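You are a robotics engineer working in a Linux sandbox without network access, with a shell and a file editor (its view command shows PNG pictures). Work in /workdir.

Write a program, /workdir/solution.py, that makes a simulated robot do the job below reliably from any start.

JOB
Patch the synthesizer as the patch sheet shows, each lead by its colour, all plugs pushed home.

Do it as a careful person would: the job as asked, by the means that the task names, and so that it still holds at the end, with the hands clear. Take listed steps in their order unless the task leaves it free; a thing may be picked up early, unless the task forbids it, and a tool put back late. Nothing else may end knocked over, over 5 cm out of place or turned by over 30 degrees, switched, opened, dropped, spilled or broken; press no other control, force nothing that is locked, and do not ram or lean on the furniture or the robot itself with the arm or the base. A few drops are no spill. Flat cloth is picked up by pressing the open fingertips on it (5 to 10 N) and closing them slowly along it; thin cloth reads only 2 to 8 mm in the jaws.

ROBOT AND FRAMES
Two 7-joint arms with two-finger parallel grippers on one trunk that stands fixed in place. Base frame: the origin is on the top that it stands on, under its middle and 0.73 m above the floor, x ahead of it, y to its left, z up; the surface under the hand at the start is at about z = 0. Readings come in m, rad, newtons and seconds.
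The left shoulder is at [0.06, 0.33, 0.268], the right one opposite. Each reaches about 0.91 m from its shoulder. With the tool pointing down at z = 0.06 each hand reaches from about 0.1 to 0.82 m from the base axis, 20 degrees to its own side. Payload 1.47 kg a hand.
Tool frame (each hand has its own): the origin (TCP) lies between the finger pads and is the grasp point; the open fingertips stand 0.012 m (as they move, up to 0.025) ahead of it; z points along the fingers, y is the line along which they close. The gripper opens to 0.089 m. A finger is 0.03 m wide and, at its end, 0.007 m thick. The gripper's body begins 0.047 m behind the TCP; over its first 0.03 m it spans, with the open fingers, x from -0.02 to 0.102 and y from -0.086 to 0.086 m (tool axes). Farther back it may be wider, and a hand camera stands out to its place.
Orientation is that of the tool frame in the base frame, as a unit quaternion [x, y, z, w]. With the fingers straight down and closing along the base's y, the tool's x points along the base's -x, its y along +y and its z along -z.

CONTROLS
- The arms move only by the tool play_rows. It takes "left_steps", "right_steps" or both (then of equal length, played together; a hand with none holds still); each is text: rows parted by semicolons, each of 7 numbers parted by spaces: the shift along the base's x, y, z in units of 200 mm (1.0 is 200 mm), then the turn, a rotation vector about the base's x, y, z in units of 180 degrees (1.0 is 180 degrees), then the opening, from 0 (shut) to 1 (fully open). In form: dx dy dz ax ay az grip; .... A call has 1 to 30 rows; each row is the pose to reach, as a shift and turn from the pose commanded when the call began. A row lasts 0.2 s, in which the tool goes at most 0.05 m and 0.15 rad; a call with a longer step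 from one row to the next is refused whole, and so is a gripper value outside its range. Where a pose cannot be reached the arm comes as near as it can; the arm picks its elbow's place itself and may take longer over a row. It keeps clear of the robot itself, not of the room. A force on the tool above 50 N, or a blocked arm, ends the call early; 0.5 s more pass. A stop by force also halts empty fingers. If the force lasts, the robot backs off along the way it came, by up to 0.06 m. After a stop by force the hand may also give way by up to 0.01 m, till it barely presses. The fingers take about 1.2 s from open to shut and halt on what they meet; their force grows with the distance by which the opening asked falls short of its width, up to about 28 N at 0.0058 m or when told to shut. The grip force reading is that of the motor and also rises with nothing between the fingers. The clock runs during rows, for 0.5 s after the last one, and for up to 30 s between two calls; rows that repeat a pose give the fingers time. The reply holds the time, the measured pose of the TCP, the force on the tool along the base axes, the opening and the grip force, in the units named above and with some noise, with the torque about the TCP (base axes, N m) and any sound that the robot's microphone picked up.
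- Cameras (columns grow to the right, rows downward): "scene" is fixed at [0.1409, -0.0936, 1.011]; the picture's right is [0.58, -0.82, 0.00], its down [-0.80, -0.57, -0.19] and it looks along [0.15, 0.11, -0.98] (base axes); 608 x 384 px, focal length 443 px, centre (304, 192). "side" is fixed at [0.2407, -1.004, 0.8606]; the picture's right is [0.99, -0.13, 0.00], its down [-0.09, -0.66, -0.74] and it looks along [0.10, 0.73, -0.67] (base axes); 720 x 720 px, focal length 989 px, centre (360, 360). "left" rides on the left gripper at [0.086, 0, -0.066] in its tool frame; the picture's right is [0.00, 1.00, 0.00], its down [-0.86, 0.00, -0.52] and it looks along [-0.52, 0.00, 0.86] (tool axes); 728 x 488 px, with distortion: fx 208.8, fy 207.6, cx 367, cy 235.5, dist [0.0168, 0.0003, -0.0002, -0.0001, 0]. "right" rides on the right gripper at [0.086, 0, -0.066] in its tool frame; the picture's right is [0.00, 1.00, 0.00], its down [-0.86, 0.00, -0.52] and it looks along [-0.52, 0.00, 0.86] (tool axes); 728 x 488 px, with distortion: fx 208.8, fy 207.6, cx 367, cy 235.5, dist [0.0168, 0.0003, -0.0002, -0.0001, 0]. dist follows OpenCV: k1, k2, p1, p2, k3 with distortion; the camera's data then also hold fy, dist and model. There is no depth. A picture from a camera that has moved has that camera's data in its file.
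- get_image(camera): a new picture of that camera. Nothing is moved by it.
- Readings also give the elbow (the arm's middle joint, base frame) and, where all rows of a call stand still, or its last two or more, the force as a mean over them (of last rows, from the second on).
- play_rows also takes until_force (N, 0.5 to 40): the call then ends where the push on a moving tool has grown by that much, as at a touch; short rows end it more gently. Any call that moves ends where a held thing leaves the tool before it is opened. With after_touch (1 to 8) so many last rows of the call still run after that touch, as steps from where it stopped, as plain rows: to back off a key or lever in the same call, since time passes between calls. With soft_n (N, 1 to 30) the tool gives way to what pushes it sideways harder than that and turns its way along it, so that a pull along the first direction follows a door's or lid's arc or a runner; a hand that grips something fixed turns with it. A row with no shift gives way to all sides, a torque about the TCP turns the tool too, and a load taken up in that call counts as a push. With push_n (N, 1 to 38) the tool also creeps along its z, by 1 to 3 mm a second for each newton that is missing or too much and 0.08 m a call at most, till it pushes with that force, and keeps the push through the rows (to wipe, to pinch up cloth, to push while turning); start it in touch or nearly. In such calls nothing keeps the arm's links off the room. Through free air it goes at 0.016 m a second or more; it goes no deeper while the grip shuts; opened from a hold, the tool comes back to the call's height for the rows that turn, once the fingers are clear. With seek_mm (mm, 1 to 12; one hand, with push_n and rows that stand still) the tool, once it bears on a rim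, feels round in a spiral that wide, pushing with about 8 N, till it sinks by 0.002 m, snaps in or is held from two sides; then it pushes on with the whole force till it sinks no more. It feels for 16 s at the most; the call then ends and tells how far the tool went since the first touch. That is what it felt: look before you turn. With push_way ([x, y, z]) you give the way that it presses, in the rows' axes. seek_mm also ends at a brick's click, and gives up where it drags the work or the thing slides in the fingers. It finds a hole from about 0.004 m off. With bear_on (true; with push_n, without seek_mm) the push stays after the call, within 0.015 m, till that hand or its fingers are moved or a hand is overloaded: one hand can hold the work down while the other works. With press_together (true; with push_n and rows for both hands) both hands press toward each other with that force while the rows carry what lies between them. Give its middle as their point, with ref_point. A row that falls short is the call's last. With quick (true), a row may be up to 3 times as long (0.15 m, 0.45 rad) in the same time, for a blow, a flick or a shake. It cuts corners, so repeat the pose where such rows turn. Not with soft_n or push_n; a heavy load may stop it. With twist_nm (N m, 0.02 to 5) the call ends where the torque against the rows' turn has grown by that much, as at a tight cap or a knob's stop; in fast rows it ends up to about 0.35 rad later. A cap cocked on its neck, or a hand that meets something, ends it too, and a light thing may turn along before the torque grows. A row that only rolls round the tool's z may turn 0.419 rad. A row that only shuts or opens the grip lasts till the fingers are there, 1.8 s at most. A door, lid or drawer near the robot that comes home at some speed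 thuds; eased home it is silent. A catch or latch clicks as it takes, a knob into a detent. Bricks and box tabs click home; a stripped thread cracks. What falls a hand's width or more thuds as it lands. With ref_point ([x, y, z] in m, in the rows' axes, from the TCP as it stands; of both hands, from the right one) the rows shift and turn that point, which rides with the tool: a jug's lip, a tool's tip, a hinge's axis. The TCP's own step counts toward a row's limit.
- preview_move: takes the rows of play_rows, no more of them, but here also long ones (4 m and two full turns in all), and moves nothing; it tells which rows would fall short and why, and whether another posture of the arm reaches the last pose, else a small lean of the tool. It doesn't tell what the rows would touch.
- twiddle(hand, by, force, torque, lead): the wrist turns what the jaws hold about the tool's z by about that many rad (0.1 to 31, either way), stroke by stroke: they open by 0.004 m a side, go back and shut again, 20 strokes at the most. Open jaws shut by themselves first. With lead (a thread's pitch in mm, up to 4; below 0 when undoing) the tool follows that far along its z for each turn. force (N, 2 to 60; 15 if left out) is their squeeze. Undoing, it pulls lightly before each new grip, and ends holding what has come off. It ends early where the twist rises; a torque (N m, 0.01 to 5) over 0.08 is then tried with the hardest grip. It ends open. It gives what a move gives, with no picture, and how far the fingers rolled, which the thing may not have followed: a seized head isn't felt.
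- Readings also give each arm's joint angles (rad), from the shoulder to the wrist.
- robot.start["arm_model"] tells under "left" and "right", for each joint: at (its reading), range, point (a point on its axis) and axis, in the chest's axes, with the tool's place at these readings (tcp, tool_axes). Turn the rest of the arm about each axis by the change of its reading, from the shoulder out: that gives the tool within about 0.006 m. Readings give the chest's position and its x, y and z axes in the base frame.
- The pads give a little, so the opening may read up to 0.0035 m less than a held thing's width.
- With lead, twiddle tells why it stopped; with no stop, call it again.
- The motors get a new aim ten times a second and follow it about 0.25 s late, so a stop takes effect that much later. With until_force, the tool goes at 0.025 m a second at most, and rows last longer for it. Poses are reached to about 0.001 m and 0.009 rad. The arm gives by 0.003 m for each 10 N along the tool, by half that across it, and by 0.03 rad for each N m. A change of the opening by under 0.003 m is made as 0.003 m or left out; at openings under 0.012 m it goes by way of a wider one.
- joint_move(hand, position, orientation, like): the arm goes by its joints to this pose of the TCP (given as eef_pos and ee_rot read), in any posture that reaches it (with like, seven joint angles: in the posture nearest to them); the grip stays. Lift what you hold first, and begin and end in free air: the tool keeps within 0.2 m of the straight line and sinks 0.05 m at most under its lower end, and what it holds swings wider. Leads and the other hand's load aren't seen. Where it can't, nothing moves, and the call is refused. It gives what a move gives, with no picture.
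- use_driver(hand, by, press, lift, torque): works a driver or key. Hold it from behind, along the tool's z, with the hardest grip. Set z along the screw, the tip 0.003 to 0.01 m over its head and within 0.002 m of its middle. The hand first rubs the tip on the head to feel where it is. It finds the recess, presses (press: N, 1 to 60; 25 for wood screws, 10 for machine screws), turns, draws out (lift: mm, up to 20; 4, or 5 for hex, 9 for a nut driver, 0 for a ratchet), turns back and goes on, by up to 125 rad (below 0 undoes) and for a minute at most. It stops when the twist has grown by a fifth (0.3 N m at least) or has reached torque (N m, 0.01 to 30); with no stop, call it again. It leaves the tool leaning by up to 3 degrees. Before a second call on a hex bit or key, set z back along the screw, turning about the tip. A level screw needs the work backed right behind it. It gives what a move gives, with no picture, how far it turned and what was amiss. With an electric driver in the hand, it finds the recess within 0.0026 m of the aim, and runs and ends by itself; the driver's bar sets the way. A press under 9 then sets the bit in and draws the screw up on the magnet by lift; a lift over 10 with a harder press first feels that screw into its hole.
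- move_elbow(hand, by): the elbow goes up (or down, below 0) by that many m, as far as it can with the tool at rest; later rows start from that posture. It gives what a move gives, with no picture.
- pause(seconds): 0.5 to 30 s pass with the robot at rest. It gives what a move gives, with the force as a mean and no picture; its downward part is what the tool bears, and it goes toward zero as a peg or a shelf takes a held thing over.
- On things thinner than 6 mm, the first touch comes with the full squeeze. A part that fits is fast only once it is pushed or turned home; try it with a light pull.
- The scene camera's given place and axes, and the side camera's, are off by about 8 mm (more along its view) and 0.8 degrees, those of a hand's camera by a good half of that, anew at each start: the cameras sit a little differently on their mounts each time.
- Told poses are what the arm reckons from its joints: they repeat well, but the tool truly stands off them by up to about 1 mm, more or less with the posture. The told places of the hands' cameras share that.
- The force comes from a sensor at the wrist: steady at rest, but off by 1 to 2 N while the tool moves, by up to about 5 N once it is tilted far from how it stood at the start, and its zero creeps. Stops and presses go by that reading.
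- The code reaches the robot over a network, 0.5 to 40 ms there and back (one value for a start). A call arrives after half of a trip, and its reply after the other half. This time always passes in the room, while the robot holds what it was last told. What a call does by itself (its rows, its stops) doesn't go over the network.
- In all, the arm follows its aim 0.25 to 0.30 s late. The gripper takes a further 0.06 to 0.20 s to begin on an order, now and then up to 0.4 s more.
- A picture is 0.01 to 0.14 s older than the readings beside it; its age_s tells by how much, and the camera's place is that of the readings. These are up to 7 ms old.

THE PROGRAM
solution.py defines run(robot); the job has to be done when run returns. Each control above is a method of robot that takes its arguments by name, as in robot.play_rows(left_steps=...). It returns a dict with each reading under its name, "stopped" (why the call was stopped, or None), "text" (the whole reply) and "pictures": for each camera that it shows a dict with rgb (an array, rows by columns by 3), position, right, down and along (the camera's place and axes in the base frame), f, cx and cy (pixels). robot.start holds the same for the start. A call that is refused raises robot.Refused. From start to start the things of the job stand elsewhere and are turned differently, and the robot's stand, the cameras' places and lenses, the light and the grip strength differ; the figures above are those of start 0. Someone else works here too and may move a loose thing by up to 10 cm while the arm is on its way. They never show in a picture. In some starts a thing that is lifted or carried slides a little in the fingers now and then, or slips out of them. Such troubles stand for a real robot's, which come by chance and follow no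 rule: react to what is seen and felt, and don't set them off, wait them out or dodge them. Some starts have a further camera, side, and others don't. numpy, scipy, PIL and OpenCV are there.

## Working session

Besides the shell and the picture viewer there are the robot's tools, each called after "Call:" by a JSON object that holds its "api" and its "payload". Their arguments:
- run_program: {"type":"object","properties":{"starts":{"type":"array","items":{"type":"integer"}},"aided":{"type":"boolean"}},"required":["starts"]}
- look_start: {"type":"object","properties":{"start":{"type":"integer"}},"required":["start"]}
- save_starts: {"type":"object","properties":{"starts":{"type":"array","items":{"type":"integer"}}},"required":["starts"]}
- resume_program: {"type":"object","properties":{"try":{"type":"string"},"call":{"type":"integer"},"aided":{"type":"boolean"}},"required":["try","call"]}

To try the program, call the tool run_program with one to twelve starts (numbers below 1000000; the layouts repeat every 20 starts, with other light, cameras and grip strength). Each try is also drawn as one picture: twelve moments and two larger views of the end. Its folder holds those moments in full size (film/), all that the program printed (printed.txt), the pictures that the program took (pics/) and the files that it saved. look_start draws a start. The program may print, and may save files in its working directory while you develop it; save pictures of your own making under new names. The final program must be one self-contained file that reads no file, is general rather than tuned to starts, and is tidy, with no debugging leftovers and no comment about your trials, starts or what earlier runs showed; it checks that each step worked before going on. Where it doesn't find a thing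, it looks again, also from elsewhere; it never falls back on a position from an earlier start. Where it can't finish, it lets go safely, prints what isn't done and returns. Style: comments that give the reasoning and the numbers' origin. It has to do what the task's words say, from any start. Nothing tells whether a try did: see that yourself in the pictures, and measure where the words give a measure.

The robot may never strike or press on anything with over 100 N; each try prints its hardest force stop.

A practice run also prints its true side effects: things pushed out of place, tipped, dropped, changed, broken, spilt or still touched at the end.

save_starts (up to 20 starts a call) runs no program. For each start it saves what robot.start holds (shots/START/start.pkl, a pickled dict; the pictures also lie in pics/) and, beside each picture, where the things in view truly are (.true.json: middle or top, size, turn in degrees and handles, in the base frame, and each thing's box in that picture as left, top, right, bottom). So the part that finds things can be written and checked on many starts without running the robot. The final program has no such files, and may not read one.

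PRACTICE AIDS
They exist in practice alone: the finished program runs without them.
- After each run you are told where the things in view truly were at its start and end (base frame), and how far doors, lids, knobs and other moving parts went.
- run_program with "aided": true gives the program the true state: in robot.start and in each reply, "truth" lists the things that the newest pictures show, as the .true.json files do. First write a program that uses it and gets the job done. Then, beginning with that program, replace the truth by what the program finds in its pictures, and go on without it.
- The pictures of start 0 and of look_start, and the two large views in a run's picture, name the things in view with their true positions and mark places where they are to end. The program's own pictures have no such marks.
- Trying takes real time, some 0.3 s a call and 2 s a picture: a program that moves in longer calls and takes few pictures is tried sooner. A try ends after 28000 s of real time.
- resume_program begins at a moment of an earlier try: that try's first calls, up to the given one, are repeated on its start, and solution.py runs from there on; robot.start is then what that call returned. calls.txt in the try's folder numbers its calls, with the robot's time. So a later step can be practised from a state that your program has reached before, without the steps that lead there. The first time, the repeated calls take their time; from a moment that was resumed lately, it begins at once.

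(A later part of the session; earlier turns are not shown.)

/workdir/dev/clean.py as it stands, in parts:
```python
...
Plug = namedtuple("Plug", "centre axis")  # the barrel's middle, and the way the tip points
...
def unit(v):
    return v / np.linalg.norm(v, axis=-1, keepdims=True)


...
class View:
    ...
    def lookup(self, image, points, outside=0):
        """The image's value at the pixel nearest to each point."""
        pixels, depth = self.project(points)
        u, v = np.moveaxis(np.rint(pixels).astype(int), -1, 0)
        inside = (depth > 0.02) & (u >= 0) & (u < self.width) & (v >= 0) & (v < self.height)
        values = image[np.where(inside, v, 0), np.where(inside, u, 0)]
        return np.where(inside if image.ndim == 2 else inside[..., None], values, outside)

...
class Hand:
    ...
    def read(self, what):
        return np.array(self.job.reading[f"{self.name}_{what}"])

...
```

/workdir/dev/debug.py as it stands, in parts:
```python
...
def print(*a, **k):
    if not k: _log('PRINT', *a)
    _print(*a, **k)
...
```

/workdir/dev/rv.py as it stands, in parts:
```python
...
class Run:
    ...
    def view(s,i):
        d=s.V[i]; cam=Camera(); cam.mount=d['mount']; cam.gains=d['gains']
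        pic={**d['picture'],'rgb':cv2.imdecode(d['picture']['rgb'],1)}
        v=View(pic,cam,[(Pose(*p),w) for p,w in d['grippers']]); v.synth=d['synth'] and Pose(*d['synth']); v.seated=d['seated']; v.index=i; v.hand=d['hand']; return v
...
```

View /workdir/mine/z.png

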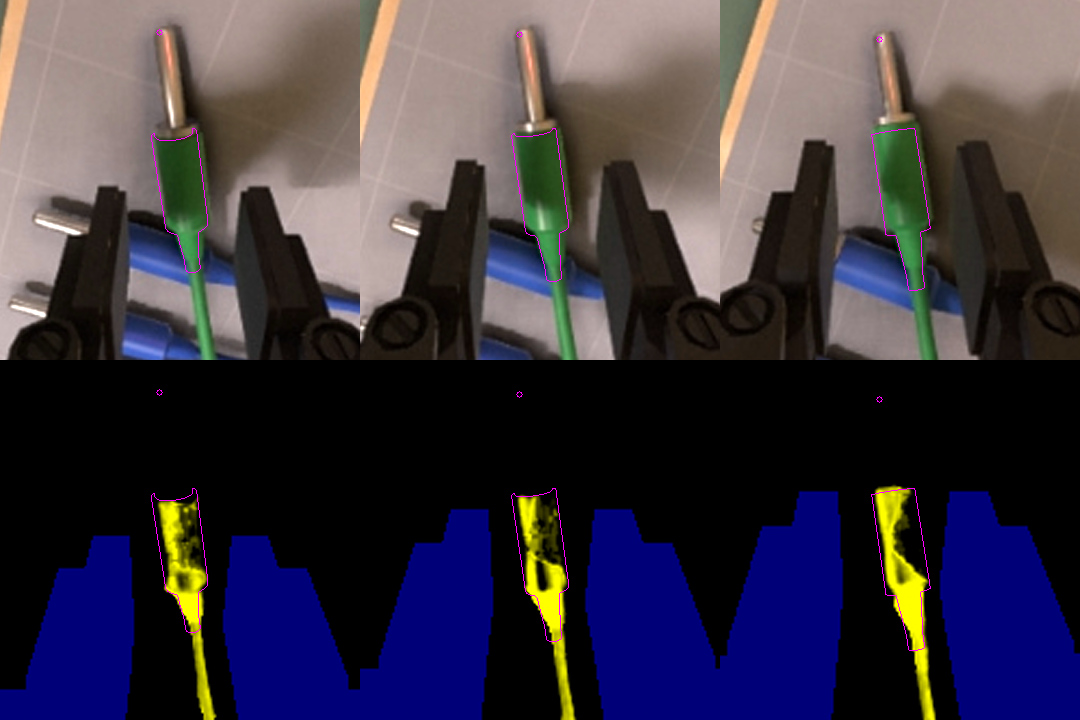

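```bash
cd /workdir && ./sg 019_start9 4 "choose_direct |view|<- take|<- bring|TRUTH|play_ l" 170 | head -32; python3 - <<'E'
exec(open('dev/rv.py').read())
r=Run('019_start2')
P=Plug(np.array([0.2704,0.1951,0.0163])-0.0085*np.array([-0.472,0.872,-0.134]),unit(np.array([-0.472,0.872,-0.134])))
for i in (56,61,66):
    v=r.view(i); rgb=cv2.GaussianBlur(v.rgb*v.camera.gains.astype(np.float32),(0,0),0.6); hsv=cv2.cvtColor(rgb,cv2.COLOR_RGB2HSV)
    pts=np.array([P.centre+a*P.axis+b*unit(np.cross(P.axis,Z)) for a in np.linspace(-0.012,0.012,9) for b in np.linspace(-0.005,0.005,7)])
    s=v.lookup(hsv,pts); print(i,v.camera.gains,np.percentile(s,[0,10,50,90],axis=0).T.round(2).tolist())
E
```

```text
view 50 right [0.282 0.009 0.42 ]
view 51 left [0.184 0.271 0.331]
view 52 left [0.411 0.197 0.286]
view 53 left [0.224 0.037 0.362]
TRUTH [('b', [0.213, 0.241, 0.017], -89.0, 90), ('b', [0.215, 0.197, 0.017], -89.0, 90)]
<- choose_direct 22.0s ('left c[0.2158 0.2403 0.0165] ax[-1. -0.031 0. ] open 0.030 cost 1.03 held [-0.0083 -0. 0.0235] [0.64 0. 0.77] q [-0.38 0.29 0.6 2.5 0.07 1.24 -2.
play_ l #333 t688 [0.5605, 0.3302, 0.5725] q [-0.01 -0.45 0. 1.95 0.01 0.7 -2.31] F [0.5, 0.6, 0.4] w 0.0301 ['head pan, tilt: [-0.023, 1.093]']
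view 54 left [0.235 0.243 0.177]
play_ l #339 t696 [0.237, 0.2407, 0.0517] q [-0.34 0.23 0.56 2.5 0.11 1.28 -2.92] F [-0.8, 0.2, -0.8] w 0.0301 ['head pan, tilt: [-0.023, 1.093]']
play_ l #340 t698 [0.2369, 0.2409, 0.0366] q [-0.33 0.29 0.55 2.5 0.08 1.23 -2.91] F [-0.2, 0.4, 0.2] w 0.0301 3 ['head pan, tilt: [-0.023, 1.093]', 'stopped in row 10 (l
play_ l #341 t700 [0.2367, 0.2409, 0.0377] q [-0.33 0.28 0.55 2.5 0.09 1.24 -2.91] F [-0.4, 0.5, -0.3] w 0.0301 ['head pan, tilt: [-0.023, 1.093]']
play_ l #342 t701 [0.2367, 0.2409, 0.0376] q [-0.33 0.28 0.55 2.5 0.09 1.24 -2.91] F [-0.3, 0.5, -0.4] w 0.0154 ['head pan, tilt: [-0.023, 1.093]']
<- take 12.6s c[0.2158 0.2402 0.0165] ax[-1. -0.03 -0. ]
TRUTH [('b', [0.213, 0.24, 0.017], -89.0, 90), ('b', [0.215, 0.197, 0.017], -89.0, 90)]
play_ l #343 t709 [0.245, 0.228, 0.0943] q [-0.32 0.09 0.57 2.48 0.2 1.4 -2.66] F [-0.9, 0.6, -0.5] w 0.0154 3.5 ['head pan, tilt: [-0.023, 1.093]']
play_ l #345 t713 [0.2575, 0.2083, 0.126] q [ 0.11 0. 0.17 2.44 0.26 1.48 -2.21] F [-1.0, 0.2, -0.8] w 0.0154 3.5 ['head pan, tilt: [-0.023, 1.093]']
play_ l #346 t716 [0.2729, 0.1886, 0.1628] q [ 0.13 -0.06 0.19 2.36 0.28 1.55 -1.64] F [-0.7, 0.3, -0.8] w 0.0154 3.5 ['head pan, tilt: [-0.023, 1.093]']
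play_ l #347 t720 [0.2858, 0.1724, 0.2312] q [ 0.13 -0.13 0.22 2.21 0.28 1.72 -1.18] F [-0.4, 0.6, -0.1] w 0.0154 3.5 ['head pan, tilt: [-0.023, 1.093]']
play_ l #348 t722 [0.3044, 0.1512, 0.2208] q [ 0.14 -0.03 0.28 2.12 0.24 1.69 -0.51] F [-0.6, 0.4, -0.5] w 0.0154 3.5 ['head pan, tilt: [-0.023, 1.093]']
play_ l #350 t727 [0.3145, 0.1406, 0.1621] q [ 0.18 0.1 0.3 2.15 0.2 1.53 -0.2 ] F [-0.9, 0.4, -0.2] w 0.0154 3.5 ['head pan, tilt: [-0.023, 1.093]']
play_ l #352 t730 [0.3276, 0.1268, 0.1425] q [0.5 0.21 0. 2.07 0.21 1.53 0.25] F [-1.0, 0.4, 0.0] w 0.0154 3.5 ['head pan, tilt: [-0.023, 1.093]']
view 55 left [0.435 0.106 0.14 ]
<- bring 39.6s 170
play_ l #353 t731 [0.3281, 0.1277, 0.1315] q [0.5 0.23 0. 2.08 0.21 1.51 0.24] F [-0.8, -0.1, 0.1] w 0.0154 4 ['head pan, tilt: [-0.023, 1.093]']
play_ l #354 t736 [0.3246, 0.1282, 0.1175] q [0.5 0.25 0. 2.1 0.21 1.47 0.23] F [-0.9, 0.5, 0.9] w 0.0154 ['the left tool went since the first touch: [-0.0033, 0.0011, -0
play_ l #356 t738 [0.328, 0.1277, 0.1184] q [0.5 0.26 0. 2.09 0.21 1.48 0.23] F [-1.3, 0.2, -0.3] w 0.0154 7 ['head pan, tilt: [-0.023, 1.093]']
play_ l #357 t755 [0.3264, 0.1301, 0.1142] q [0.48 0.26 0.02 2.1 0.19 1.46 0.22] F [-3.0, -1.9, 7.9] w 0.0154 ['the left tool went since the first touch: [-0.0018, 0.0024
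view 56 left [0.433 0.106 0.112]
play_ l #358 t757 [0.3262, 0.1302, 0.1144] q [0.48 0.26 0.02 2.1 0.19 1.47 0.22] F [-0.9, 0.7, -0.3] w 0.0259 ['head pan, tilt: [-0.023, 1.093]']
play_ l #361 t760 [0.3073, 0.13, 0.1488] q [ 0.38 -0.43 0.3 2.68 0.16 0.88 0.38] F [0.2, 1.0, 0.1] w 0.0259 ['head pan, tilt: [-0.023, 1.093]']
play_ l #362 t762 [0.3065, 0.1304, 0.1497] q [ 0.38 -0.43 0.3 2.68 0.16 0.89 0.38] F [0.1, 1.1, 0.1] w 0.0147 ['head pan, tilt: [-0.023, 1.093]']
play_ l #363 t766 [0.3114, 0.1291, 0.0939] q [ 0.37 -0.23 0.27 2.69 0.22 0.74 0.28] F [-0.7, 3.7, 30.3] w 0.0147 ['head pan, tilt: [-0.023, 1.093]']
56 [0.9259 1.0125 1.0726] [[108.3, 109.81, 113.12, 119.54], [0.45, 0.52, 0.61, 0.65], [39.95, 42.36, 47.69, 53.98]]
61 [0.9259 1.0125 1.0726] [[108.43, 109.59, 112.25, 130.64], [0.3, 0.49, 0.6, 0.65], [43.96, 45.18, 53.62, 83.53]]
66 [0.9259 1.0125 1.0726] [[104.56, 107.9, 114.34, 131.26], [0.41, 0.5, 0.6, 0.64], [48.51, 50.29, 56.9, 91.06]]
```

```bash
cd /workdir; wc -l src/*.py; cat src/a_head.py; cat build.sh
```

```text
  131 src/a_head.py
  396 src/b_see.py
  572 src/c_move.py
  858 src/d_job.py
 1957 total
"""Patch a desktop synthesizer as its patch sheet shows.

The hand cameras find the panel, calibrate themselves on its jack rings and read the sheet.
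Each plug is then taken by its barrel with the hand leaning over its cord, so that it can be
stood upright over the jack with the hand still clear of the panel. A plug that lies too near
the case for that grip is first laid down in a freer place. Over the jack both cameras measure
how the plug sits in the fingers; then it is pushed in until it snaps home.

Lengths are in metres, forces in newtons, and angles in degrees except for the joints'.
"""
import functools
import itertools
from collections import namedtuple

import cv2
import numpy as np
from scipy.optimize import least_squares
from scipy.spatial.transform import Rotation

X, Y, Z = np.eye(3)
RANDOM = np.random.default_rng(0)
DOWN = np.diag([-1.0, 1.0, -1.0])  # the tool's axes with the fingers straight down

# The things, as measured in rectified pictures. The synthesizer's frame has its origin on the
# bench under the middle of the case, with x away from the robot and y to the left.
BOARD_Z, PANEL_Z = 0.009, 0.0665
BOARD = ((-0.160, -0.370, -0.1), (0.160, 0.370, BOARD_Z))
BOARD_TO_WALL = 0.13  # the bench runs on so far past the board's left end
CASE = ((-0.098, -0.164, -0.1), (0.098, 0.164, PANEL_Z))
CHEEKS = (((-0.098, 0.150, -0.1), (0.098, 0.164, 0.070)),
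          ((-0.098, -0.164, -0.1), (0.098, -0.150, 0.070)))
KNOBS = ((0.036, -0.137, 0.0), (0.060, 0.137, 0.081))
ROWS = {"OUT": -0.006, "IN": -0.061}
JACKS = {(row, column): np.array([x, 0.125 - 0.05 * column, PANEL_Z])
         for row, x in ROWS.items() for column in range(6)}
RING = (0.0040, 0.0086)  # inner and outer radius of the bright ring round a jack

# The sheet leans back by 60 degrees and draws the six modules in the panel's own order.
SHEET_WIDTH, SHEET_LENGTH, SHEET_LEAN = 0.42, 0.304, 60
SHEET_PITCH, SHEET_ROWS, SHEET_HEADER = 0.0645, {"OUT": 0.1746, "IN": 0.124}, 0.254

# A plug, along its axis from the middle of its coloured barrel toward the tip.
TAIL, SHOULDER, COLLAR, TIP = -0.0305, -0.0165, 0.0185, 0.0485
BARREL_RADIUS, PIN_RADIUS = 0.0075, 0.0032
HOME_Z = PANEL_Z + COLLAR  # the barrel's middle once the collar is down on the jack
# Most cords of seated plugs arch up to 0.17 m, but between two plugs a loop can stand 0.28 m high.
OVER_CORDS, OVER_LOOPS = 0.195, 0.285
# How far apart a lead's two tails may be taken: its 0.42 m, less the bends round the fingers.
LEASH = 0.32
TUG = 3.5  # over the force reading's noise in motion, and a third of what drags the synthesizer

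# Each lead's hue with its tolerance, and the saturation that tells it from the most similar
# things near by (the wall and the board's rim for yellow, the bench mat for green).
COLOURS = {"red": (358, 14, 0.47), "yellow": (49, 11, 0.54),
           "green": (134, 22, 0.42), "blue": (224, 20, 0.40)}

Plug = namedtuple("Plug", "centre axis")  # the barrel's middle, and the way the tip points
Pose = namedtuple("Pose", "at axes")      # a frame's origin and its axes as columns

# A hand camera's nominal place in its tool frame (right, down and along as columns).
CAMERA = Pose(np.array([0.086, 0, -0.066]),
              np.array([[0, 1, 0], [-0.856, 0, -0.517], [-0.517, 0, 0.856]]).T)


class Trouble(Exception):
    """A step did not work; the caller may look again and retry."""


def unit(v):
    return v / np.linalg.norm(v, axis=-1, keepdims=True)


def turn(axis, degrees):
    return Rotation.from_rotvec(np.radians(degrees) * unit(np.asarray(axis, float))).as_matrix()


def angle_between(a, b):
    return np.degrees(np.arccos(np.clip(np.sum(unit(a) * unit(b), axis=-1), -1, 1)))


def turn_between(a, b):
    """The rotation vector (rad) that takes the axes a to the axes b."""
    return Rotation.from_matrix(b @ a.T).as_rotvec()


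def to_world(frame, points):
    return np.asarray(points) @ frame.axes.T + frame.at


def to_frame(frame, points):
    return (np.asarray(points) - frame.at) @ frame.axes


def box_corners(box):
    return np.array(list(itertools.product(*zip(*box))))


def box_distance(points, box):
    low, high = np.array(box)
    beyond = np.maximum(low - points, points - high)
    return np.linalg.norm(np.maximum(beyond, 0), axis=-1) + np.minimum(beyond.max(axis=-1), 0)


def segment_distance(points, a, b):
    share = np.clip((points - a) @ (b - a) / np.sum((b - a) ** 2), 0, 1)
    return np.linalg.norm(points - a - share[..., None] * (b - a), axis=-1)


def plug_points(plug, start=TAIL, end=TIP):
    return plug.centre + np.linspace(start, end, 10)[:, None] * plug.axis


def gripper_boxes(opening):
    """The gripper's outline in the tool frame, measured in side views; the fingertips first."""
    w = opening / 2
    finger = [((-0.0155, w, 0.012), (0.0155, w + 0.007, 0.025)),
              ((-0.0155, w, -0.018), (0.0155, w + 0.0135, 0.012)),
              ((-0.012, w, -0.030), (0.012, w + 0.022, -0.018)),
              ((-0.012, w, -0.038), (0.012, w + 0.036, -0.030)),
              ((-0.012, w, -0.075), (0.012, w + 0.050, -0.038))]
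    boxes = []
    for (x0, y0, z0), (x1, y1, z1) in finger:
        boxes += [((x0, y0, z0), (x1, y1, z1)), ((x0, -y1, z0), (x1, -y0, z1))]
    return boxes + [((-0.026, -0.040, -0.075), (0.026, 0.040, -0.050)),   # palm
                    ((-0.038, -0.052, -0.158), (0.038, 0.052, -0.075)),   # body
                    ((-0.038, -0.038, -0.200), (0.038, 0.038, -0.158)),   # flange
                    ((-0.057, -0.017, -0.122), (-0.035, 0.017, -0.084)),  # box on the body
                    ((0.035, -0.013, -0.130), (0.085, 0.013, -0.090)),    # camera bracket
                    ((0.076, -0.013, -0.100), (0.108, 0.013, -0.068))]    # camera


#!/bin/bash
# build.sh [final]
cd /workdir; cat src/a_head.py src/b_see.py src/c_move.py src/d_job.py > dev/clean.py
if [ "$1" = final ]; then cp dev/clean.py solution.py; else cat dev/clean.py dev/debug.py > solution.py; fi
python3 -m pyflakes dev/clean.py 2>/dev/null; python3 -c "import ast;ast.parse(open('/workdir/solution.py').read())"; wc -l dev/clean.py
```

```bash
cd /workdir; cat src/c_move.py
```

```text
# ---------------------------------------------------------------------------------- moving

@functools.lru_cache(maxsize=None)
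def gripper_points(opening):
    """Points over the gripper's outline; the first 16 are the corners of the fingertips."""
    boxes = gripper_boxes(opening)
    points = [box_corners(box) for box in boxes[:2]]
    for box in boxes[2:]:
        ticks = [np.linspace(a, b, int(np.ceil((b - a) / 0.02)) + 1) for a, b in zip(*box)]
        grid = np.array(list(itertools.product(*ticks)))
        points.append(grid[box_distance(grid, box) > -1e-6])
    return np.concatenate(points)


def stack(poses):
    return Pose(np.array([pose.at for pose in poses]), np.array([pose.axes for pose in poses]))


def carry_points(tools, points):
    """Points given in the tool frame, for each of a stack of tool poses."""
    return tools.at[:, None] + points @ tools.axes.transpose(0, 2, 1)


def blend(a, b, pivot=np.zeros(3)):
    """Poses after a and up to b, 25 mm or 0.15 rad apart; the tool's point pivot goes straight."""
    start, end, spin = to_world(a, pivot), to_world(b, pivot), turn_between(a.axes, b.axes)
    count = int(max(np.linalg.norm(end - start) / 0.025, np.linalg.norm(spin) / 0.15)) + 1
    poses = []
    for share in np.arange(1, count + 1) / count:
        axes = Rotation.from_rotvec(spin * share).as_matrix() @ a.axes
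        poses.append(Pose(start + share * (end - start) - axes @ pivot, axes))
    return poses


def through(marks):
    return [pose for a, b in zip(marks, marks[1:]) for pose in blend(a, b)]


def raised(pose, by):
    return Pose(pose.at + by * Z, pose.axes)


def shortfall(value, wanted):
    """0 where the value is as large as wanted, rising to 1 where it is nothing."""
    return np.maximum(1 - value / wanted, 0)


def heard(reading, sound):
    return any("heard" in line and sound in line for line in reading["text"].splitlines())


class Scene:
    """Where things are, and how much room they leave."""

    def __init__(self):
        self.synth = self.sheet = None
        self.seated = {}  # jack: colour
        self.loose = {}   # colour: plugs last seen lying about
        self.failed_grips = []
        self.wall = 0.42  # its y; until the board is found, as near as the shoulder allows

    def jack(self, jack):
        return to_world(self.synth, JACKS[jack])

    def ground(self, points):
        """The height of the surface under each point."""
        local = to_frame(self.synth, points)[..., :2]
        height = np.zeros(local.shape[:-1])
        for low, high in (BOARD, CASE, *CHEEKS):
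            height[np.all((local > low[:2]) & (local < high[:2]), axis=-1)] = high[2]
        return height

    def room(self, points):
        """Each point's distance from the bench, the board, the synthesizer and the sheet."""
        if self.synth is None:
            return points[..., 2] - 0.2  # until it is seen, keep well over the work
        local = to_frame(self.synth, points)
        room = functools.reduce(np.minimum, (box_distance(local, box) for box in
                                             (BOARD, CASE, KNOBS, *CHEEKS)), points[..., 2])
        # Until the sheet is read, all the room behind the board may be taken by it.
        sheet = self.sheet or Pose(to_world(self.synth, 0.16 * X), self.synth.axes)
        paper = Pose(sheet.at, sheet.axes @ turn(Y, -SHEET_LEAN))
        half = SHEET_WIDTH / 2 if self.sheet else 0.5
        return np.minimum(room, box_distance(to_frame(paper, points),
                                             ((0, -half, -0.2), (SHEET_LENGTH, half, 0))))

    def side_room(self, points):
        """Distance from the wall at the bench's left end, which steps back into a doorway level
        with the shoulder, and from a bound past the bench's open right end."""
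        return np.min([box_distance(points, ((0.075, self.wall, -1), (2, 2, 2))),
                       self.wall + 0.07 - points[..., 1], points[..., 1] + 0.63], axis=0)

    @property
    def ceiling(self):
        """The height over all cords."""
        looped = len(set(self.seated.values())) < len(self.seated)
        return OVER_LOOPS if looped else OVER_CORDS

    def cord_room(self, points):
        """Distance from the space that the cords of seated plugs arch through."""
        if not self.seated:
            return np.full(points.shape[:-1], np.inf)
        local = to_frame(self.synth, points)
        wide = ((-0.2, -0.33, 0), (0.2, 0.33, OVER_CORDS - 0.015))
        tall = ((-0.15, -0.2, 0), (0.13, 0.2, self.ceiling - 0.015))
        return np.minimum(box_distance(local, wide), box_distance(local, tall))

    def plug_obstacles(self, but=None):
        """Points along the plugs that stand or lie about."""
        plugs = [Plug(self.jack(jack) + (HOME_Z - PANEL_Z) * Z, -Z) for jack in self.seated]
        plugs += [plug for plugs in self.loose.values() for plug in plugs if plug is not but]
        return np.concatenate([np.zeros((0, 3))] + [plug_points(plug) for plug in plugs])

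    def cord_stems(self):
        """Points along the seated plugs' cords, which rise straight for some 4 cm."""
        return np.array([self.jack(jack) + height * Z for jack in self.seated
                         for height in np.arange(0.055, 0.095, 0.008)]).reshape(-1, 3)

    def hand_room(self, tools, opening, but=None):
        """The least room round the gripper at each tool pose; its tips may touch the ground."""
        points = carry_points(tools, gripper_points(opening))
        room = self.room(points[:, 16:]).min(axis=1)
        if self.synth is None:
            return room
        plugs = gripper_distances(tools, opening, self.plug_obstacles(but)) - BARREL_RADIUS
        return np.minimum(room, plugs.min(axis=1, initial=np.inf))


def gripper_distances(tools, opening, points):
    """The distance of each point from the gripper, at each tool pose."""
    local = (points - tools.at[:, None]) @ tools.axes
    return functools.reduce(np.minimum, (box_distance(local, box) for box in gripper_boxes(opening)))


class Arm:
    """An arm's kinematics, for many postures at once. The third joint is the spare one."""

    SIX, SEVEN = [0, 1, 3, 4, 5, 6], list(range(7))  # the joints without and with the spare one
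    BENDS = np.linspace(-0.9, 0.9, 7)  # farther bends bring the shoulder near a singular posture
    # Balls round the upper arm, the elbow and its bulges, the forearm, the wrist and the hand.
    RADII = np.array([0.06, 0.06, 0.055, 0.055, 0.055, 0.05, 0.05, 0.05, 0.065, 0.05,
                      0.055, 0.065, 0.04, 0.03])

    def __init__(self, start, name):
        model = start["arm_model"][name]
        chest = Pose(np.array(start["chest position"]), np.array(start["chest axes"]).T)
        self.told = np.array(model["at"])
        self.low, self.high = np.array(model["range"]).T
        self.high[3] = 3.04  # folded farther, the elbow brings the arm too near itself
        self.points = to_world(chest, model["point"])
        self.ways = unit(np.array(model["axis"]) @ chest.axes.T)
        self.tool = Pose(to_world(chest, model["tcp"]), Rotation.from_matrix(
            chest.axes @ np.array(model["tool_axes"]).T).as_matrix())
        self.crosses = np.array([np.cross(np.eye(3), way) for way in self.ways])
        self.side = 1 if name == "left" else -1

    def forward(self, joints):
        """The tool poses, and a point on each joint's axis and its direction."""
        angles = (np.atleast_2d(joints) - self.told)[..., None, None]
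        turns = (np.eye(3) + np.sin(angles) * self.crosses
                 + (1 - np.cos(angles)) * (self.crosses @ self.crosses))
        axes, shift = np.tile(np.eye(3), (len(turns), 1, 1)), np.zeros((len(turns), 3))
        points, ways = np.empty((2, len(turns), 7, 3))
        for i in range(7):
            points[:, i], ways[:, i] = axes @ self.points[i] + shift, axes @ self.ways[i]
            axes = axes @ turns[:, i]
            shift = points[:, i] - axes @ self.points[i]
        return Pose(axes @ self.tool.at + shift, axes @ self.tool.axes), points, ways

    def jacobian(self, tools, points, ways, free=SIX):
        # Turns are weighted by 0.3 m, about the distance from the wrist to the fingertips.
        columns = np.concatenate([np.cross(ways, tools.at[:, None] - points), 0.3 * ways], axis=2)
        return columns[:, free].transpose(0, 2, 1)

    def solve(self, goals, joints, free=SIX):
        """The postures that reach the goals, from these seeds; NaN where none is found."""
        joints = np.array(joints, float)
        for _ in range(20):
            tools, points, ways = self.forward(joints)
            x, z = tools.axes[..., 0], tools.axes[..., 2]
            roll = np.arctan2(np.sum(z * np.cross(x, goals.axes[..., 0]), axis=1),
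                              np.sum(x * goals.axes[..., 0], axis=1))
            spin = np.cross(z, goals.axes[..., 2]) + z * roll[:, None]
            error = np.concatenate([goals.at - tools.at, 0.3 * spin], axis=1)
            there = np.abs(error).max(axis=1) < 1e-4
            if there.all():
                break
            jacobian = self.jacobian(tools, points, ways, free)
            across = jacobian.transpose(0, 2, 1)
            damped = across @ jacobian + 2e-5 * np.eye(len(free))
            step = np.linalg.solve(damped, across @ error[..., None])[..., 0]
            joints[:, free] += step / np.maximum(1, np.abs(step[:, :-1]).max(axis=1) / 0.4)[:, None]
        joints[~there] = np.nan
        return joints

    def bent(self, joints, bends):
        """Seeds for a posture's tool pose at other bends."""
        seeds = np.tile(joints, (len(bends), 1))
        seeds[:, 0] += seeds[:, 2] - bends
        seeds[:, 2] = bends
        return seeds

    def postures(self, goals):
        """For each goal, the elbow-up posture at each bend."""
        goals = Pose(*(np.repeat(part, len(self.BENDS), axis=0) for part in goals))
        wrist = goals.at - 0.247 * goals.axes[..., 2] - self.points[0]
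        seeds = np.tile([0, 0.1, 0, 2.2, 0, 1.0, 0], (len(wrist), 1))
        seeds[:, 2] = np.resize(self.BENDS, len(wrist))
        seeds[:, 0] = np.arctan2(wrist[:, 1], wrist[:, 0]) * self.ways[0, 2] - seeds[:, 2]
        joints = self.solve(goals, seeds)
        joints[:, [4, 6]] = (joints[:, [4, 6]] + np.pi) % (2 * np.pi) - np.pi
        return joints.reshape(-1, len(self.BENDS), 7)

    def balls(self, tools, points, ways):
        elbow, wrist = points[:, 3], points[:, 4]
        forearm = ways[:, 4] * np.sign(np.sum(ways[:, 4] * (wrist - elbow), axis=1))[:, None]
        arm = [(points[:, 1] + elbow) / 2, elbow, elbow + 0.065 * ways[:, 3],
               elbow - 0.065 * ways[:, 3], wrist - 0.26 * forearm, wrist - 0.19 * forearm,
               wrist - 0.13 * forearm, wrist - 0.07 * forearm, wrist]
        hand = carry_points(tools, np.array([(0, 0, -0.22), (0, 0, -0.15), (0, 0, -0.07),
                                             (0, 0, -0.005), (0.09, 0, -0.09)]))
        return np.concatenate([np.stack(arm, axis=1), hand], axis=1)


class Hand:
    """Plans and makes one arm's moves. Long moves go by the joints, in short hops that have been
    checked, since the robot's own choice of elbow takes no heed of the room."""

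    PARKED = np.array([0, -0.45, 0, 1.95, 0, 0.7, -2.3])  # at its own side, over the other's way

    def __init__(self, job, name):
        self.job, self.name, self.scene = job, name, job.scene
        self.arm, self.camera = Arm(job.reading, name), Camera()
        self.side = self.arm.side
        self.asked = self.width  # the opening last asked for
        self.held = None         # the plug in the fingers, in the tool frame
        self.span = 0.0          # the opening that was read on that plug
        self.parked, self.other = self.PARKED, None

    def read(self, what):
        return np.array(self.job.reading[f"{self.name}_{what}"])

    @property
    def pose(self):
        return Pose(self.read("eef_pos"), Rotation.from_quat(self.read("ee_rot")).as_matrix())

    @property
    def joints(self):
        return self.read("joint angles")

    @property
    def width(self):
        return float(self.read("gripper_width"))

    @property
    def opening(self):
        return round(self.width, 3)

    @property
    def outline(self):
        """Points over the gripper and the plug that it holds, in the tool frame."""
        held = [] if self.held is None else [plug_points(self.held)]
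        return np.concatenate([gripper_points(self.opening), *held])

    def margins(self, joints, other=None):
        """For each posture, what is left of each thing that the arm needs, as a share of plenty.

        other: the other arm's posture for each, if it will not stand as it does now.
        """
        state = self.arm.forward(joints)
        balls, radii, foot = self.arm.balls(*state), Arm.RADII, self.arm.points[0]
        others = self.other.arm.balls(*self.other.arm.forward(
            self.other.joints if other is None else other))
        apart = np.linalg.norm(balls[:, :, None] - others[:, None], axis=-1) - radii[:, None] - radii
        apart[:, 11:, 11:] = np.inf  # the grippers may meet; their outlines are checked instead
        wall = self.scene.side_room(balls) - radii
        work = self.scene.room(balls[:, :10]) - radii[:10]
        mast = np.linalg.norm(balls[..., :2], axis=-1) - radii
        shoulder = segment_distance(balls[:, 8:], foot * (1, 1, 0), foot + 0.1 * Z) - radii[8:]
        slack = np.minimum(joints - self.arm.low, self.arm.high - joints)
        agility = np.linalg.svd(self.arm.jacobian(*state), compute_uv=False)
        needs = ((wall, 0.012, 0.04), (work, 0.01, 0.05), (mast, 0.05, 0.09), (shoulder, 0.065, 0.105),
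                 (apart.min(axis=2), 0.015, 0.055), (slack, 0.03, 0.2), (agility, 0.015, 0.06))
        return np.column_stack([(value.min(axis=1) - least) / (plenty - least)
                                for value, least, plenty in needs])

    def costs(self, joints, other=None, start=None):
        """How awkward each posture is; infinite where it is not allowed.

        From a start that is itself too tight, the arm may pass through others that are as tight.
        """
        shape, joints = joints.shape[:-1], joints.reshape(-1, 7)
        valid = np.isfinite(joints).all(axis=1)
        joints = np.where(valid[:, None], joints, self.PARKED)
        margins = self.margins(joints, other)
        least = 0 if start is None else np.minimum(self.margins(start[None]) - 0.25, 0)
        costs = 2 * np.sum(shortfall(margins, 1) ** 2, axis=1) + 0.3 * np.abs(joints[:, 2])
        return np.where(valid & (margins > least).all(axis=1), costs, np.inf).reshape(shape)

    def best_postures(self, goals, other=None):
        joints = self.arm.postures(goals)
        costs = self.costs(joints, other if other is None or len(other) == 1
                           else np.repeat(other, len(Arm.BENDS), axis=0))
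        return joints[np.arange(len(joints)), costs.argmin(axis=1)], costs.min(axis=1)

    def route(self, poses, start):
        """The easiest unbroken run of postures from start through the poses, and its cost."""
        seeds, layers = self.arm.bent(start, Arm.BENDS), []
        for pose in poses:
            layers.append(self.arm.solve(pose, seeds))
            seeds = np.where(np.isfinite(layers[-1]), layers[-1], seeds)
        costs = self.costs(np.array(layers), start=start)
        costs[:-1] /= len(poses)  # the last posture counts as much as all on the way
        before, totals, choices = start[None], np.zeros(1), []
        for layer, cost in zip(layers, costs):
            jump = np.nan_to_num(np.abs(layer[:, None] - before).max(axis=2), nan=9)
            options = totals + np.where(jump < 0.7, 0.5 * jump ** 2, np.inf)
            choices.append(options.argmin(axis=1))
            before, totals = layer, options.min(axis=1) + cost
        lane, path = totals.argmin(), []
        for layer, choice in zip(layers[::-1], choices[::-1]):
            path.append(layer[lane])
            lane = choice[lane]
        return np.array(path[::-1]), totals.min()

    def swing(self, start, end):
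        """Postures straight between two, if they keep the hand clear of everything."""
        path = np.linspace(start, end, int(np.abs(end - start).max() / 0.1) + 2)[1:]
        tools = self.arm.forward(path)[0]
        cords = self.scene.cord_room(carry_points(tools, self.outline))
        apart = gripper_distances(tools, self.opening, to_world(self.other.pose, self.other.outline))
        clear = ((cords.min(axis=1) > 0) & (apart.min(axis=1) > 0.02)
                 & (self.scene.hand_room(tools, self.opening) > 0.02))
        # Leaving a tight place is allowed, but not coming into another.
        if clear.argmax() < 4 and clear[clear.argmax():].all():
            return path if np.isfinite(self.costs(path, start=start)).all() else None
        return None

    def way_to(self, goal, tries=0):
        """Postures that lead to a goal: straight, by the parking place, or by a random stop."""
        stops = [[], [self.parked], [self.parked * (1, 1, 1, 1, 1, 1, 0)]]
        for share in np.linspace(0.1, 0.6, tries):
            stops.append([self.joints + share * (goal - self.joints) + RANDOM.normal(0, 0.25, 7)])
        for stop in stops:
            ends, legs = [self.joints, *stop, goal], []
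            for a, b in zip(ends, ends[1:]):
                legs.append(self.swing(a, b))
                if legs[-1] is None:
                    break
            else:
                return np.concatenate(legs)
        return None

    def follow(self, path, stray=0.008):
        """Go through a run of postures, in hops from which the run strays but little."""
        path = np.vstack([self.joints, path])
        places = self.arm.forward(path)[0].at
        done = 0
        while done < len(path) - 1:
            hop = done + 1
            while hop < len(path) - 1 and np.abs(path[hop + 1] - path[done]).max() < 0.9:
                straight = np.linspace(path[done], path[hop + 1], 30)
                strays = places[done:hop + 2, None] - self.arm.forward(straight)[0].at
                if (np.linalg.norm(strays, axis=2).min(axis=1).max() > stray
                        or np.isinf(self.costs(straight[2::3], start=path[done])).any()):
                    break
                hop += 1
            tool = self.arm.forward(path[hop])[0]
            self.hop(Pose(tool.at[0], tool.axes[0]), path[hop])
            done = hop

    def hop(self, pose, joints):
        self.job.call("joint_move", hand=self.name, position=pose.at.tolist(),
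                      orientation=Rotation.from_matrix(pose.axes).as_quat().tolist(),
                      like=joints.tolist())
        self.check()

    def travel(self, goal):
        """Take the hand up from where it is and over to a posture."""
        self.rise()
        path = self.way_to(goal)
        if path is None:
            self.other.park()
            path = self.way_to(goal, 100)
        if path is None:
            raise Trouble(f"the {self.name} arm has no clear way")
        self.follow(path)

    def choose_parking(self):
        """Where the wall is near, the parked arm has to keep its elbow in."""
        joints, cost = self.best_postures(self.arm.forward(self.PARKED)[0], self.PARKED[None])
        if np.isfinite(cost[0]):
            self.parked = joints[0]

    @property
    def is_parked(self):
        return np.abs(self.joints - self.parked).max() < 0.2

    def park(self):
        if self.is_parked:
            return
        self.rise()
        for _ in range(3):
            path = self.way_to(self.parked, 100)
            if path is not None:
                self.follow(path)
                return
            # The robot keeps clear of itself, and there is more room toward the parking place.
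            parked = self.arm.forward(self.parked)[0].at[0]
            self.slide(Pose(self.pose.at + 0.07 * unit(parked - self.pose.at), self.pose.axes), touch=6)
        raise Trouble(f"the {self.name} arm has no clear way back")

    def headroom(self, pose):
        """How far the hand has to go up from a pose to be over the cords."""
        return self.scene.ceiling - to_world(pose, self.outline)[:, 2].min()

    def rise(self):
        """Take the hand up over the cords. One that runs round a finger catches on the pad's
        upper edge, so at a tug the hand steps aside, each time another way, and tries again."""
        start = self.pose
        for bearing in (0, 180, 90, 270, 45, 225, 135, 315):
            by = self.headroom(self.pose)
            if by < 0.012:
                return
            poses = blend(self.pose, raised(self.pose, by))
            path, cost = self.route(poses, self.joints)
            if np.isfinite(cost) and self.scene.cord_room(to_world(self.pose, self.outline)).min() > 0:
                self.follow(path)
                return
            if self.creep(poses, 3):
                return
            print(f"A cord has caught on the {self.name} hand.")
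            step = 0.05 * turn(Z, bearing) @ unit(start.axes[:, 0] * (1, 1, 0) + 1e-6)
            self.slide(Pose(np.append((start.at + step)[:2], self.pose.at[2]), start.axes), touch=3)
        raise Trouble(f"the {self.name} hand cannot get free of a cord")

    def glide(self, goal, pivot=np.zeros(3)):
        """A straight move that is too long to leave the elbow to the robot."""
        path, cost = self.route(blend(self.pose, goal, pivot), self.joints)
        if not np.isfinite(cost):
            raise Trouble(f"the {self.name} arm has no room for a straight move")
        self.follow(path, 0.002)

    def creep(self, poses, touch=TUG, back=3):
        """Go slowly through the poses, and tell whether that was done without a push or tug of
        touch (N). After one, the hand goes back along its way by so many poses."""
        path, cost = self.route(poses, self.joints)
        trail, force = [self.pose, *poses], self.read("wrist_force")
        for first in range(0, len(poses), 4):
            last = min(first + 4, len(poses))
            if (self.slide(*poses[first:last], touch=touch)
                    or np.linalg.norm(self.read("wrist_force") - force) > touch + 2):
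                near = min(range(first, last + 1),
                           key=lambda i: np.linalg.norm(trail[i].at - self.pose.at))
                if back:
                    self.creep(trail[:max(near, 1)][::-1][:back], 8, 0)
                return False
            # The robot has picked the elbow's place; swing it back to the planned one.
            if np.isfinite(cost) and np.abs(self.joints - path[last - 1]).max() > 0.25:
                self.bend_to(path[last - 1, 2])
        return True

    def bend_to(self, bend):
        """Swing the elbow round, with the tool at rest."""
        path = self.arm.solve(self.pose, self.arm.bent(self.joints, np.linspace(self.joints[2], bend, 8)))
        if np.isfinite(self.costs(path, start=self.joints)).all():
            self.follow(path[1:], 0.003)

    def mind_wall(self, goals):
        """In rows the robot turns its joints as little as it can, wherever that takes the elbow.
        If it would be toward the wall, first swing the elbow to where it will stay clear."""
        bends = np.append(self.joints[2], Arm.BENDS)
        runs = [self.arm.solve(self.pose, self.arm.bent(self.joints, bends))]
        for pose in through([self.pose, *goals]):
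            runs.append(self.arm.solve(pose, runs[-1], Arm.SEVEN))
        balls = self.arm.balls(*self.arm.forward(np.concatenate(runs[1:])))
        room = (self.scene.side_room(balls) - Arm.RADII).reshape(len(runs) - 1, len(bends), -1)
        room = np.nan_to_num(room.min(axis=(0, 2)), nan=-1)
        if -1 < room[0] < 0.01:
            merits = np.minimum(room, 0.025) - 0.01 * np.abs(bends - bends[0])
            merits[np.isinf(self.costs(runs[0], start=self.joints))] = -np.inf
            if merits.argmax() > 0:
                self.bend_to(bends[merits.argmax()])

    def slide(self, *goals, step=0.01, touch=None):
        """Short straight moves. With touch (N) they end at that push, and tell whether they did."""
        if np.linalg.norm(goals[-1].at - self.pose.at) > 0.02:
            self.mind_wall(goals)
        now, rows = self.pose, [np.zeros(6)]
        for goal in goals:
            row = np.concatenate([goal.at - now.at, turn_between(now.axes, goal.axes)])
            shift, spin = np.linalg.norm((row - rows[-1]).reshape(2, 3), axis=1)
            count = min(int(max(shift / step, spin / 0.08)) + 1, 29 // len(goals))
            rows += list(np.linspace(rows[-1], row, count + 1)[1:])
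        rows = np.array(rows[1:] + rows[-1:])  # the last row lets the arm settle
        self.play(rows / np.repeat([0.2, np.pi], 3), **({"until_force": touch} if touch else {}))
        return self.check(touch)

    def grip(self, opening):
        self.asked, self.held = opening, None
        self.play([np.zeros(6)] * 2)

    def close_on(self, plug, thin=False):
        """Grip a plug by its 15 mm barrel, or by its pin or sleeve, which are about 6 mm thin."""
        self.grip(0)
        if not (0.003 if thin else 0.012) < self.width < 0.018:
            raise Trouble(f"the {self.name} hand did not close on the plug")
        self.held, self.span = in_tool(self.pose, plug), self.width

    def press(self, force, rows, **options):
        """Push straight down; tells whether a plug was heard to snap home."""
        self.play([np.zeros(6)] * rows, push_n=force, push_way=[0, 0, -1], **options)
        return heard(self.job.reading, "snap")

    def play(self, rows, **options):
        grip = min(self.asked / 0.089, 1.0)
        text = "; ".join(" ".join(f"{value:.5f}" for value in (*row, grip)) for row in rows)
        self.job.call("play_rows", **{f"{self.name}_steps": text}, **options)

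    def check(self, touch=None):
        """Whether the last move ended at the touch asked for; any other stop is trouble."""
        stopped = self.job.reading["stopped"]
        if self.held is not None and self.width < self.span - 0.003:
            raise Trouble("the plug slipped out of the grip")
        if stopped and not (touch is True or touch and "as was asked" in stopped):
            raise Trouble(f"the {self.name} arm was stopped: {stopped}")
        return bool(stopped)

    def look(self):
        picture = self.job.robot.get_image(camera=self.name)["pictures"][self.name]
        return View(picture, self.camera, [(hand.pose, hand.width) for hand in (self, self.other)])

    def look_at(self, target, distance, dislike):
        """Take the empty hand where its camera sees the target, and take a picture.

        dislike gives a cost for each direction from the target to the camera.
        """
        self.rise()
        ways = np.array([turn(Z, bearing) @ turn(Y, -height) @ X for height in range(25, 90, 10)
                         for bearing in range(0, 360, 15 if height < 60 else 30)])
        eyes = np.concatenate([target + ways * distance * more for more in (1, 1.2, 1.4)])
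        eye_costs = np.tile(dislike(ways), 3) + np.repeat([0, 0.4, 0.8], len(ways))
        eye_costs += 5 * behind_case(self.scene.synth, target + 0.008 * Z, eyes)
        tilts = list(itertools.product(range(-30, 91, 30), (-30, -15, 0, 15), (-30, 0, 30)))
        turns = np.array([turn(Z, self.side * yaw) @ turn(Y, pitch) @ turn(X, roll) @ DOWN
                          for yaw, pitch, roll in tilts])
        # The camera's picture is clear of the fingers above its middle row.
        local = (target - eyes)[:, None, None] @ turns @ CAMERA.axes
        right, down = (local[..., 0, i] / np.maximum(local[..., 0, 2], 1e-3) for i in (0, 1))
        costs = (eye_costs[:, None] + 0.3 * right ** 2 + (down + 0.3) ** 2
                 + 0.2 * (1 + turns[:, 2, 2]))
        places = eyes[:, None] - turns @ CAMERA.at
        lowest = places[..., 2] + (turns[:, 2] @ gripper_points(self.opening).T).min(axis=1)
        cords = self.scene.cord_room(places + 0.025 * turns[..., 2])
        costs[(np.abs(right) > 1) | (down < -0.75) | (down > -0.08) | (lowest < 0.19)
              | (cords < 0.015)] = np.inf
        order = np.argsort(costs, axis=None)[:np.isfinite(costs).sum()]
        for batch in np.array_split(order[:900], 6):
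            i, j = np.unravel_index(batch, costs.shape)
            joints, awkward = self.best_postures(Pose(places[i, j], turns[j]))
            totals = costs[i, j] + awkward + 0.15 * np.abs(joints - self.joints).max(axis=1)
            for k in np.argsort(totals)[:12]:
                path = self.way_to(joints[k]) if np.isfinite(totals[k]) else None
                if path is not None:
                    self.follow(path)
                    return self.look()
        if not self.is_parked:
            self.park()
            return self.look_at(target, distance, dislike)
        raise Trouble(f"the {self.name} hand finds no place to look from")
```

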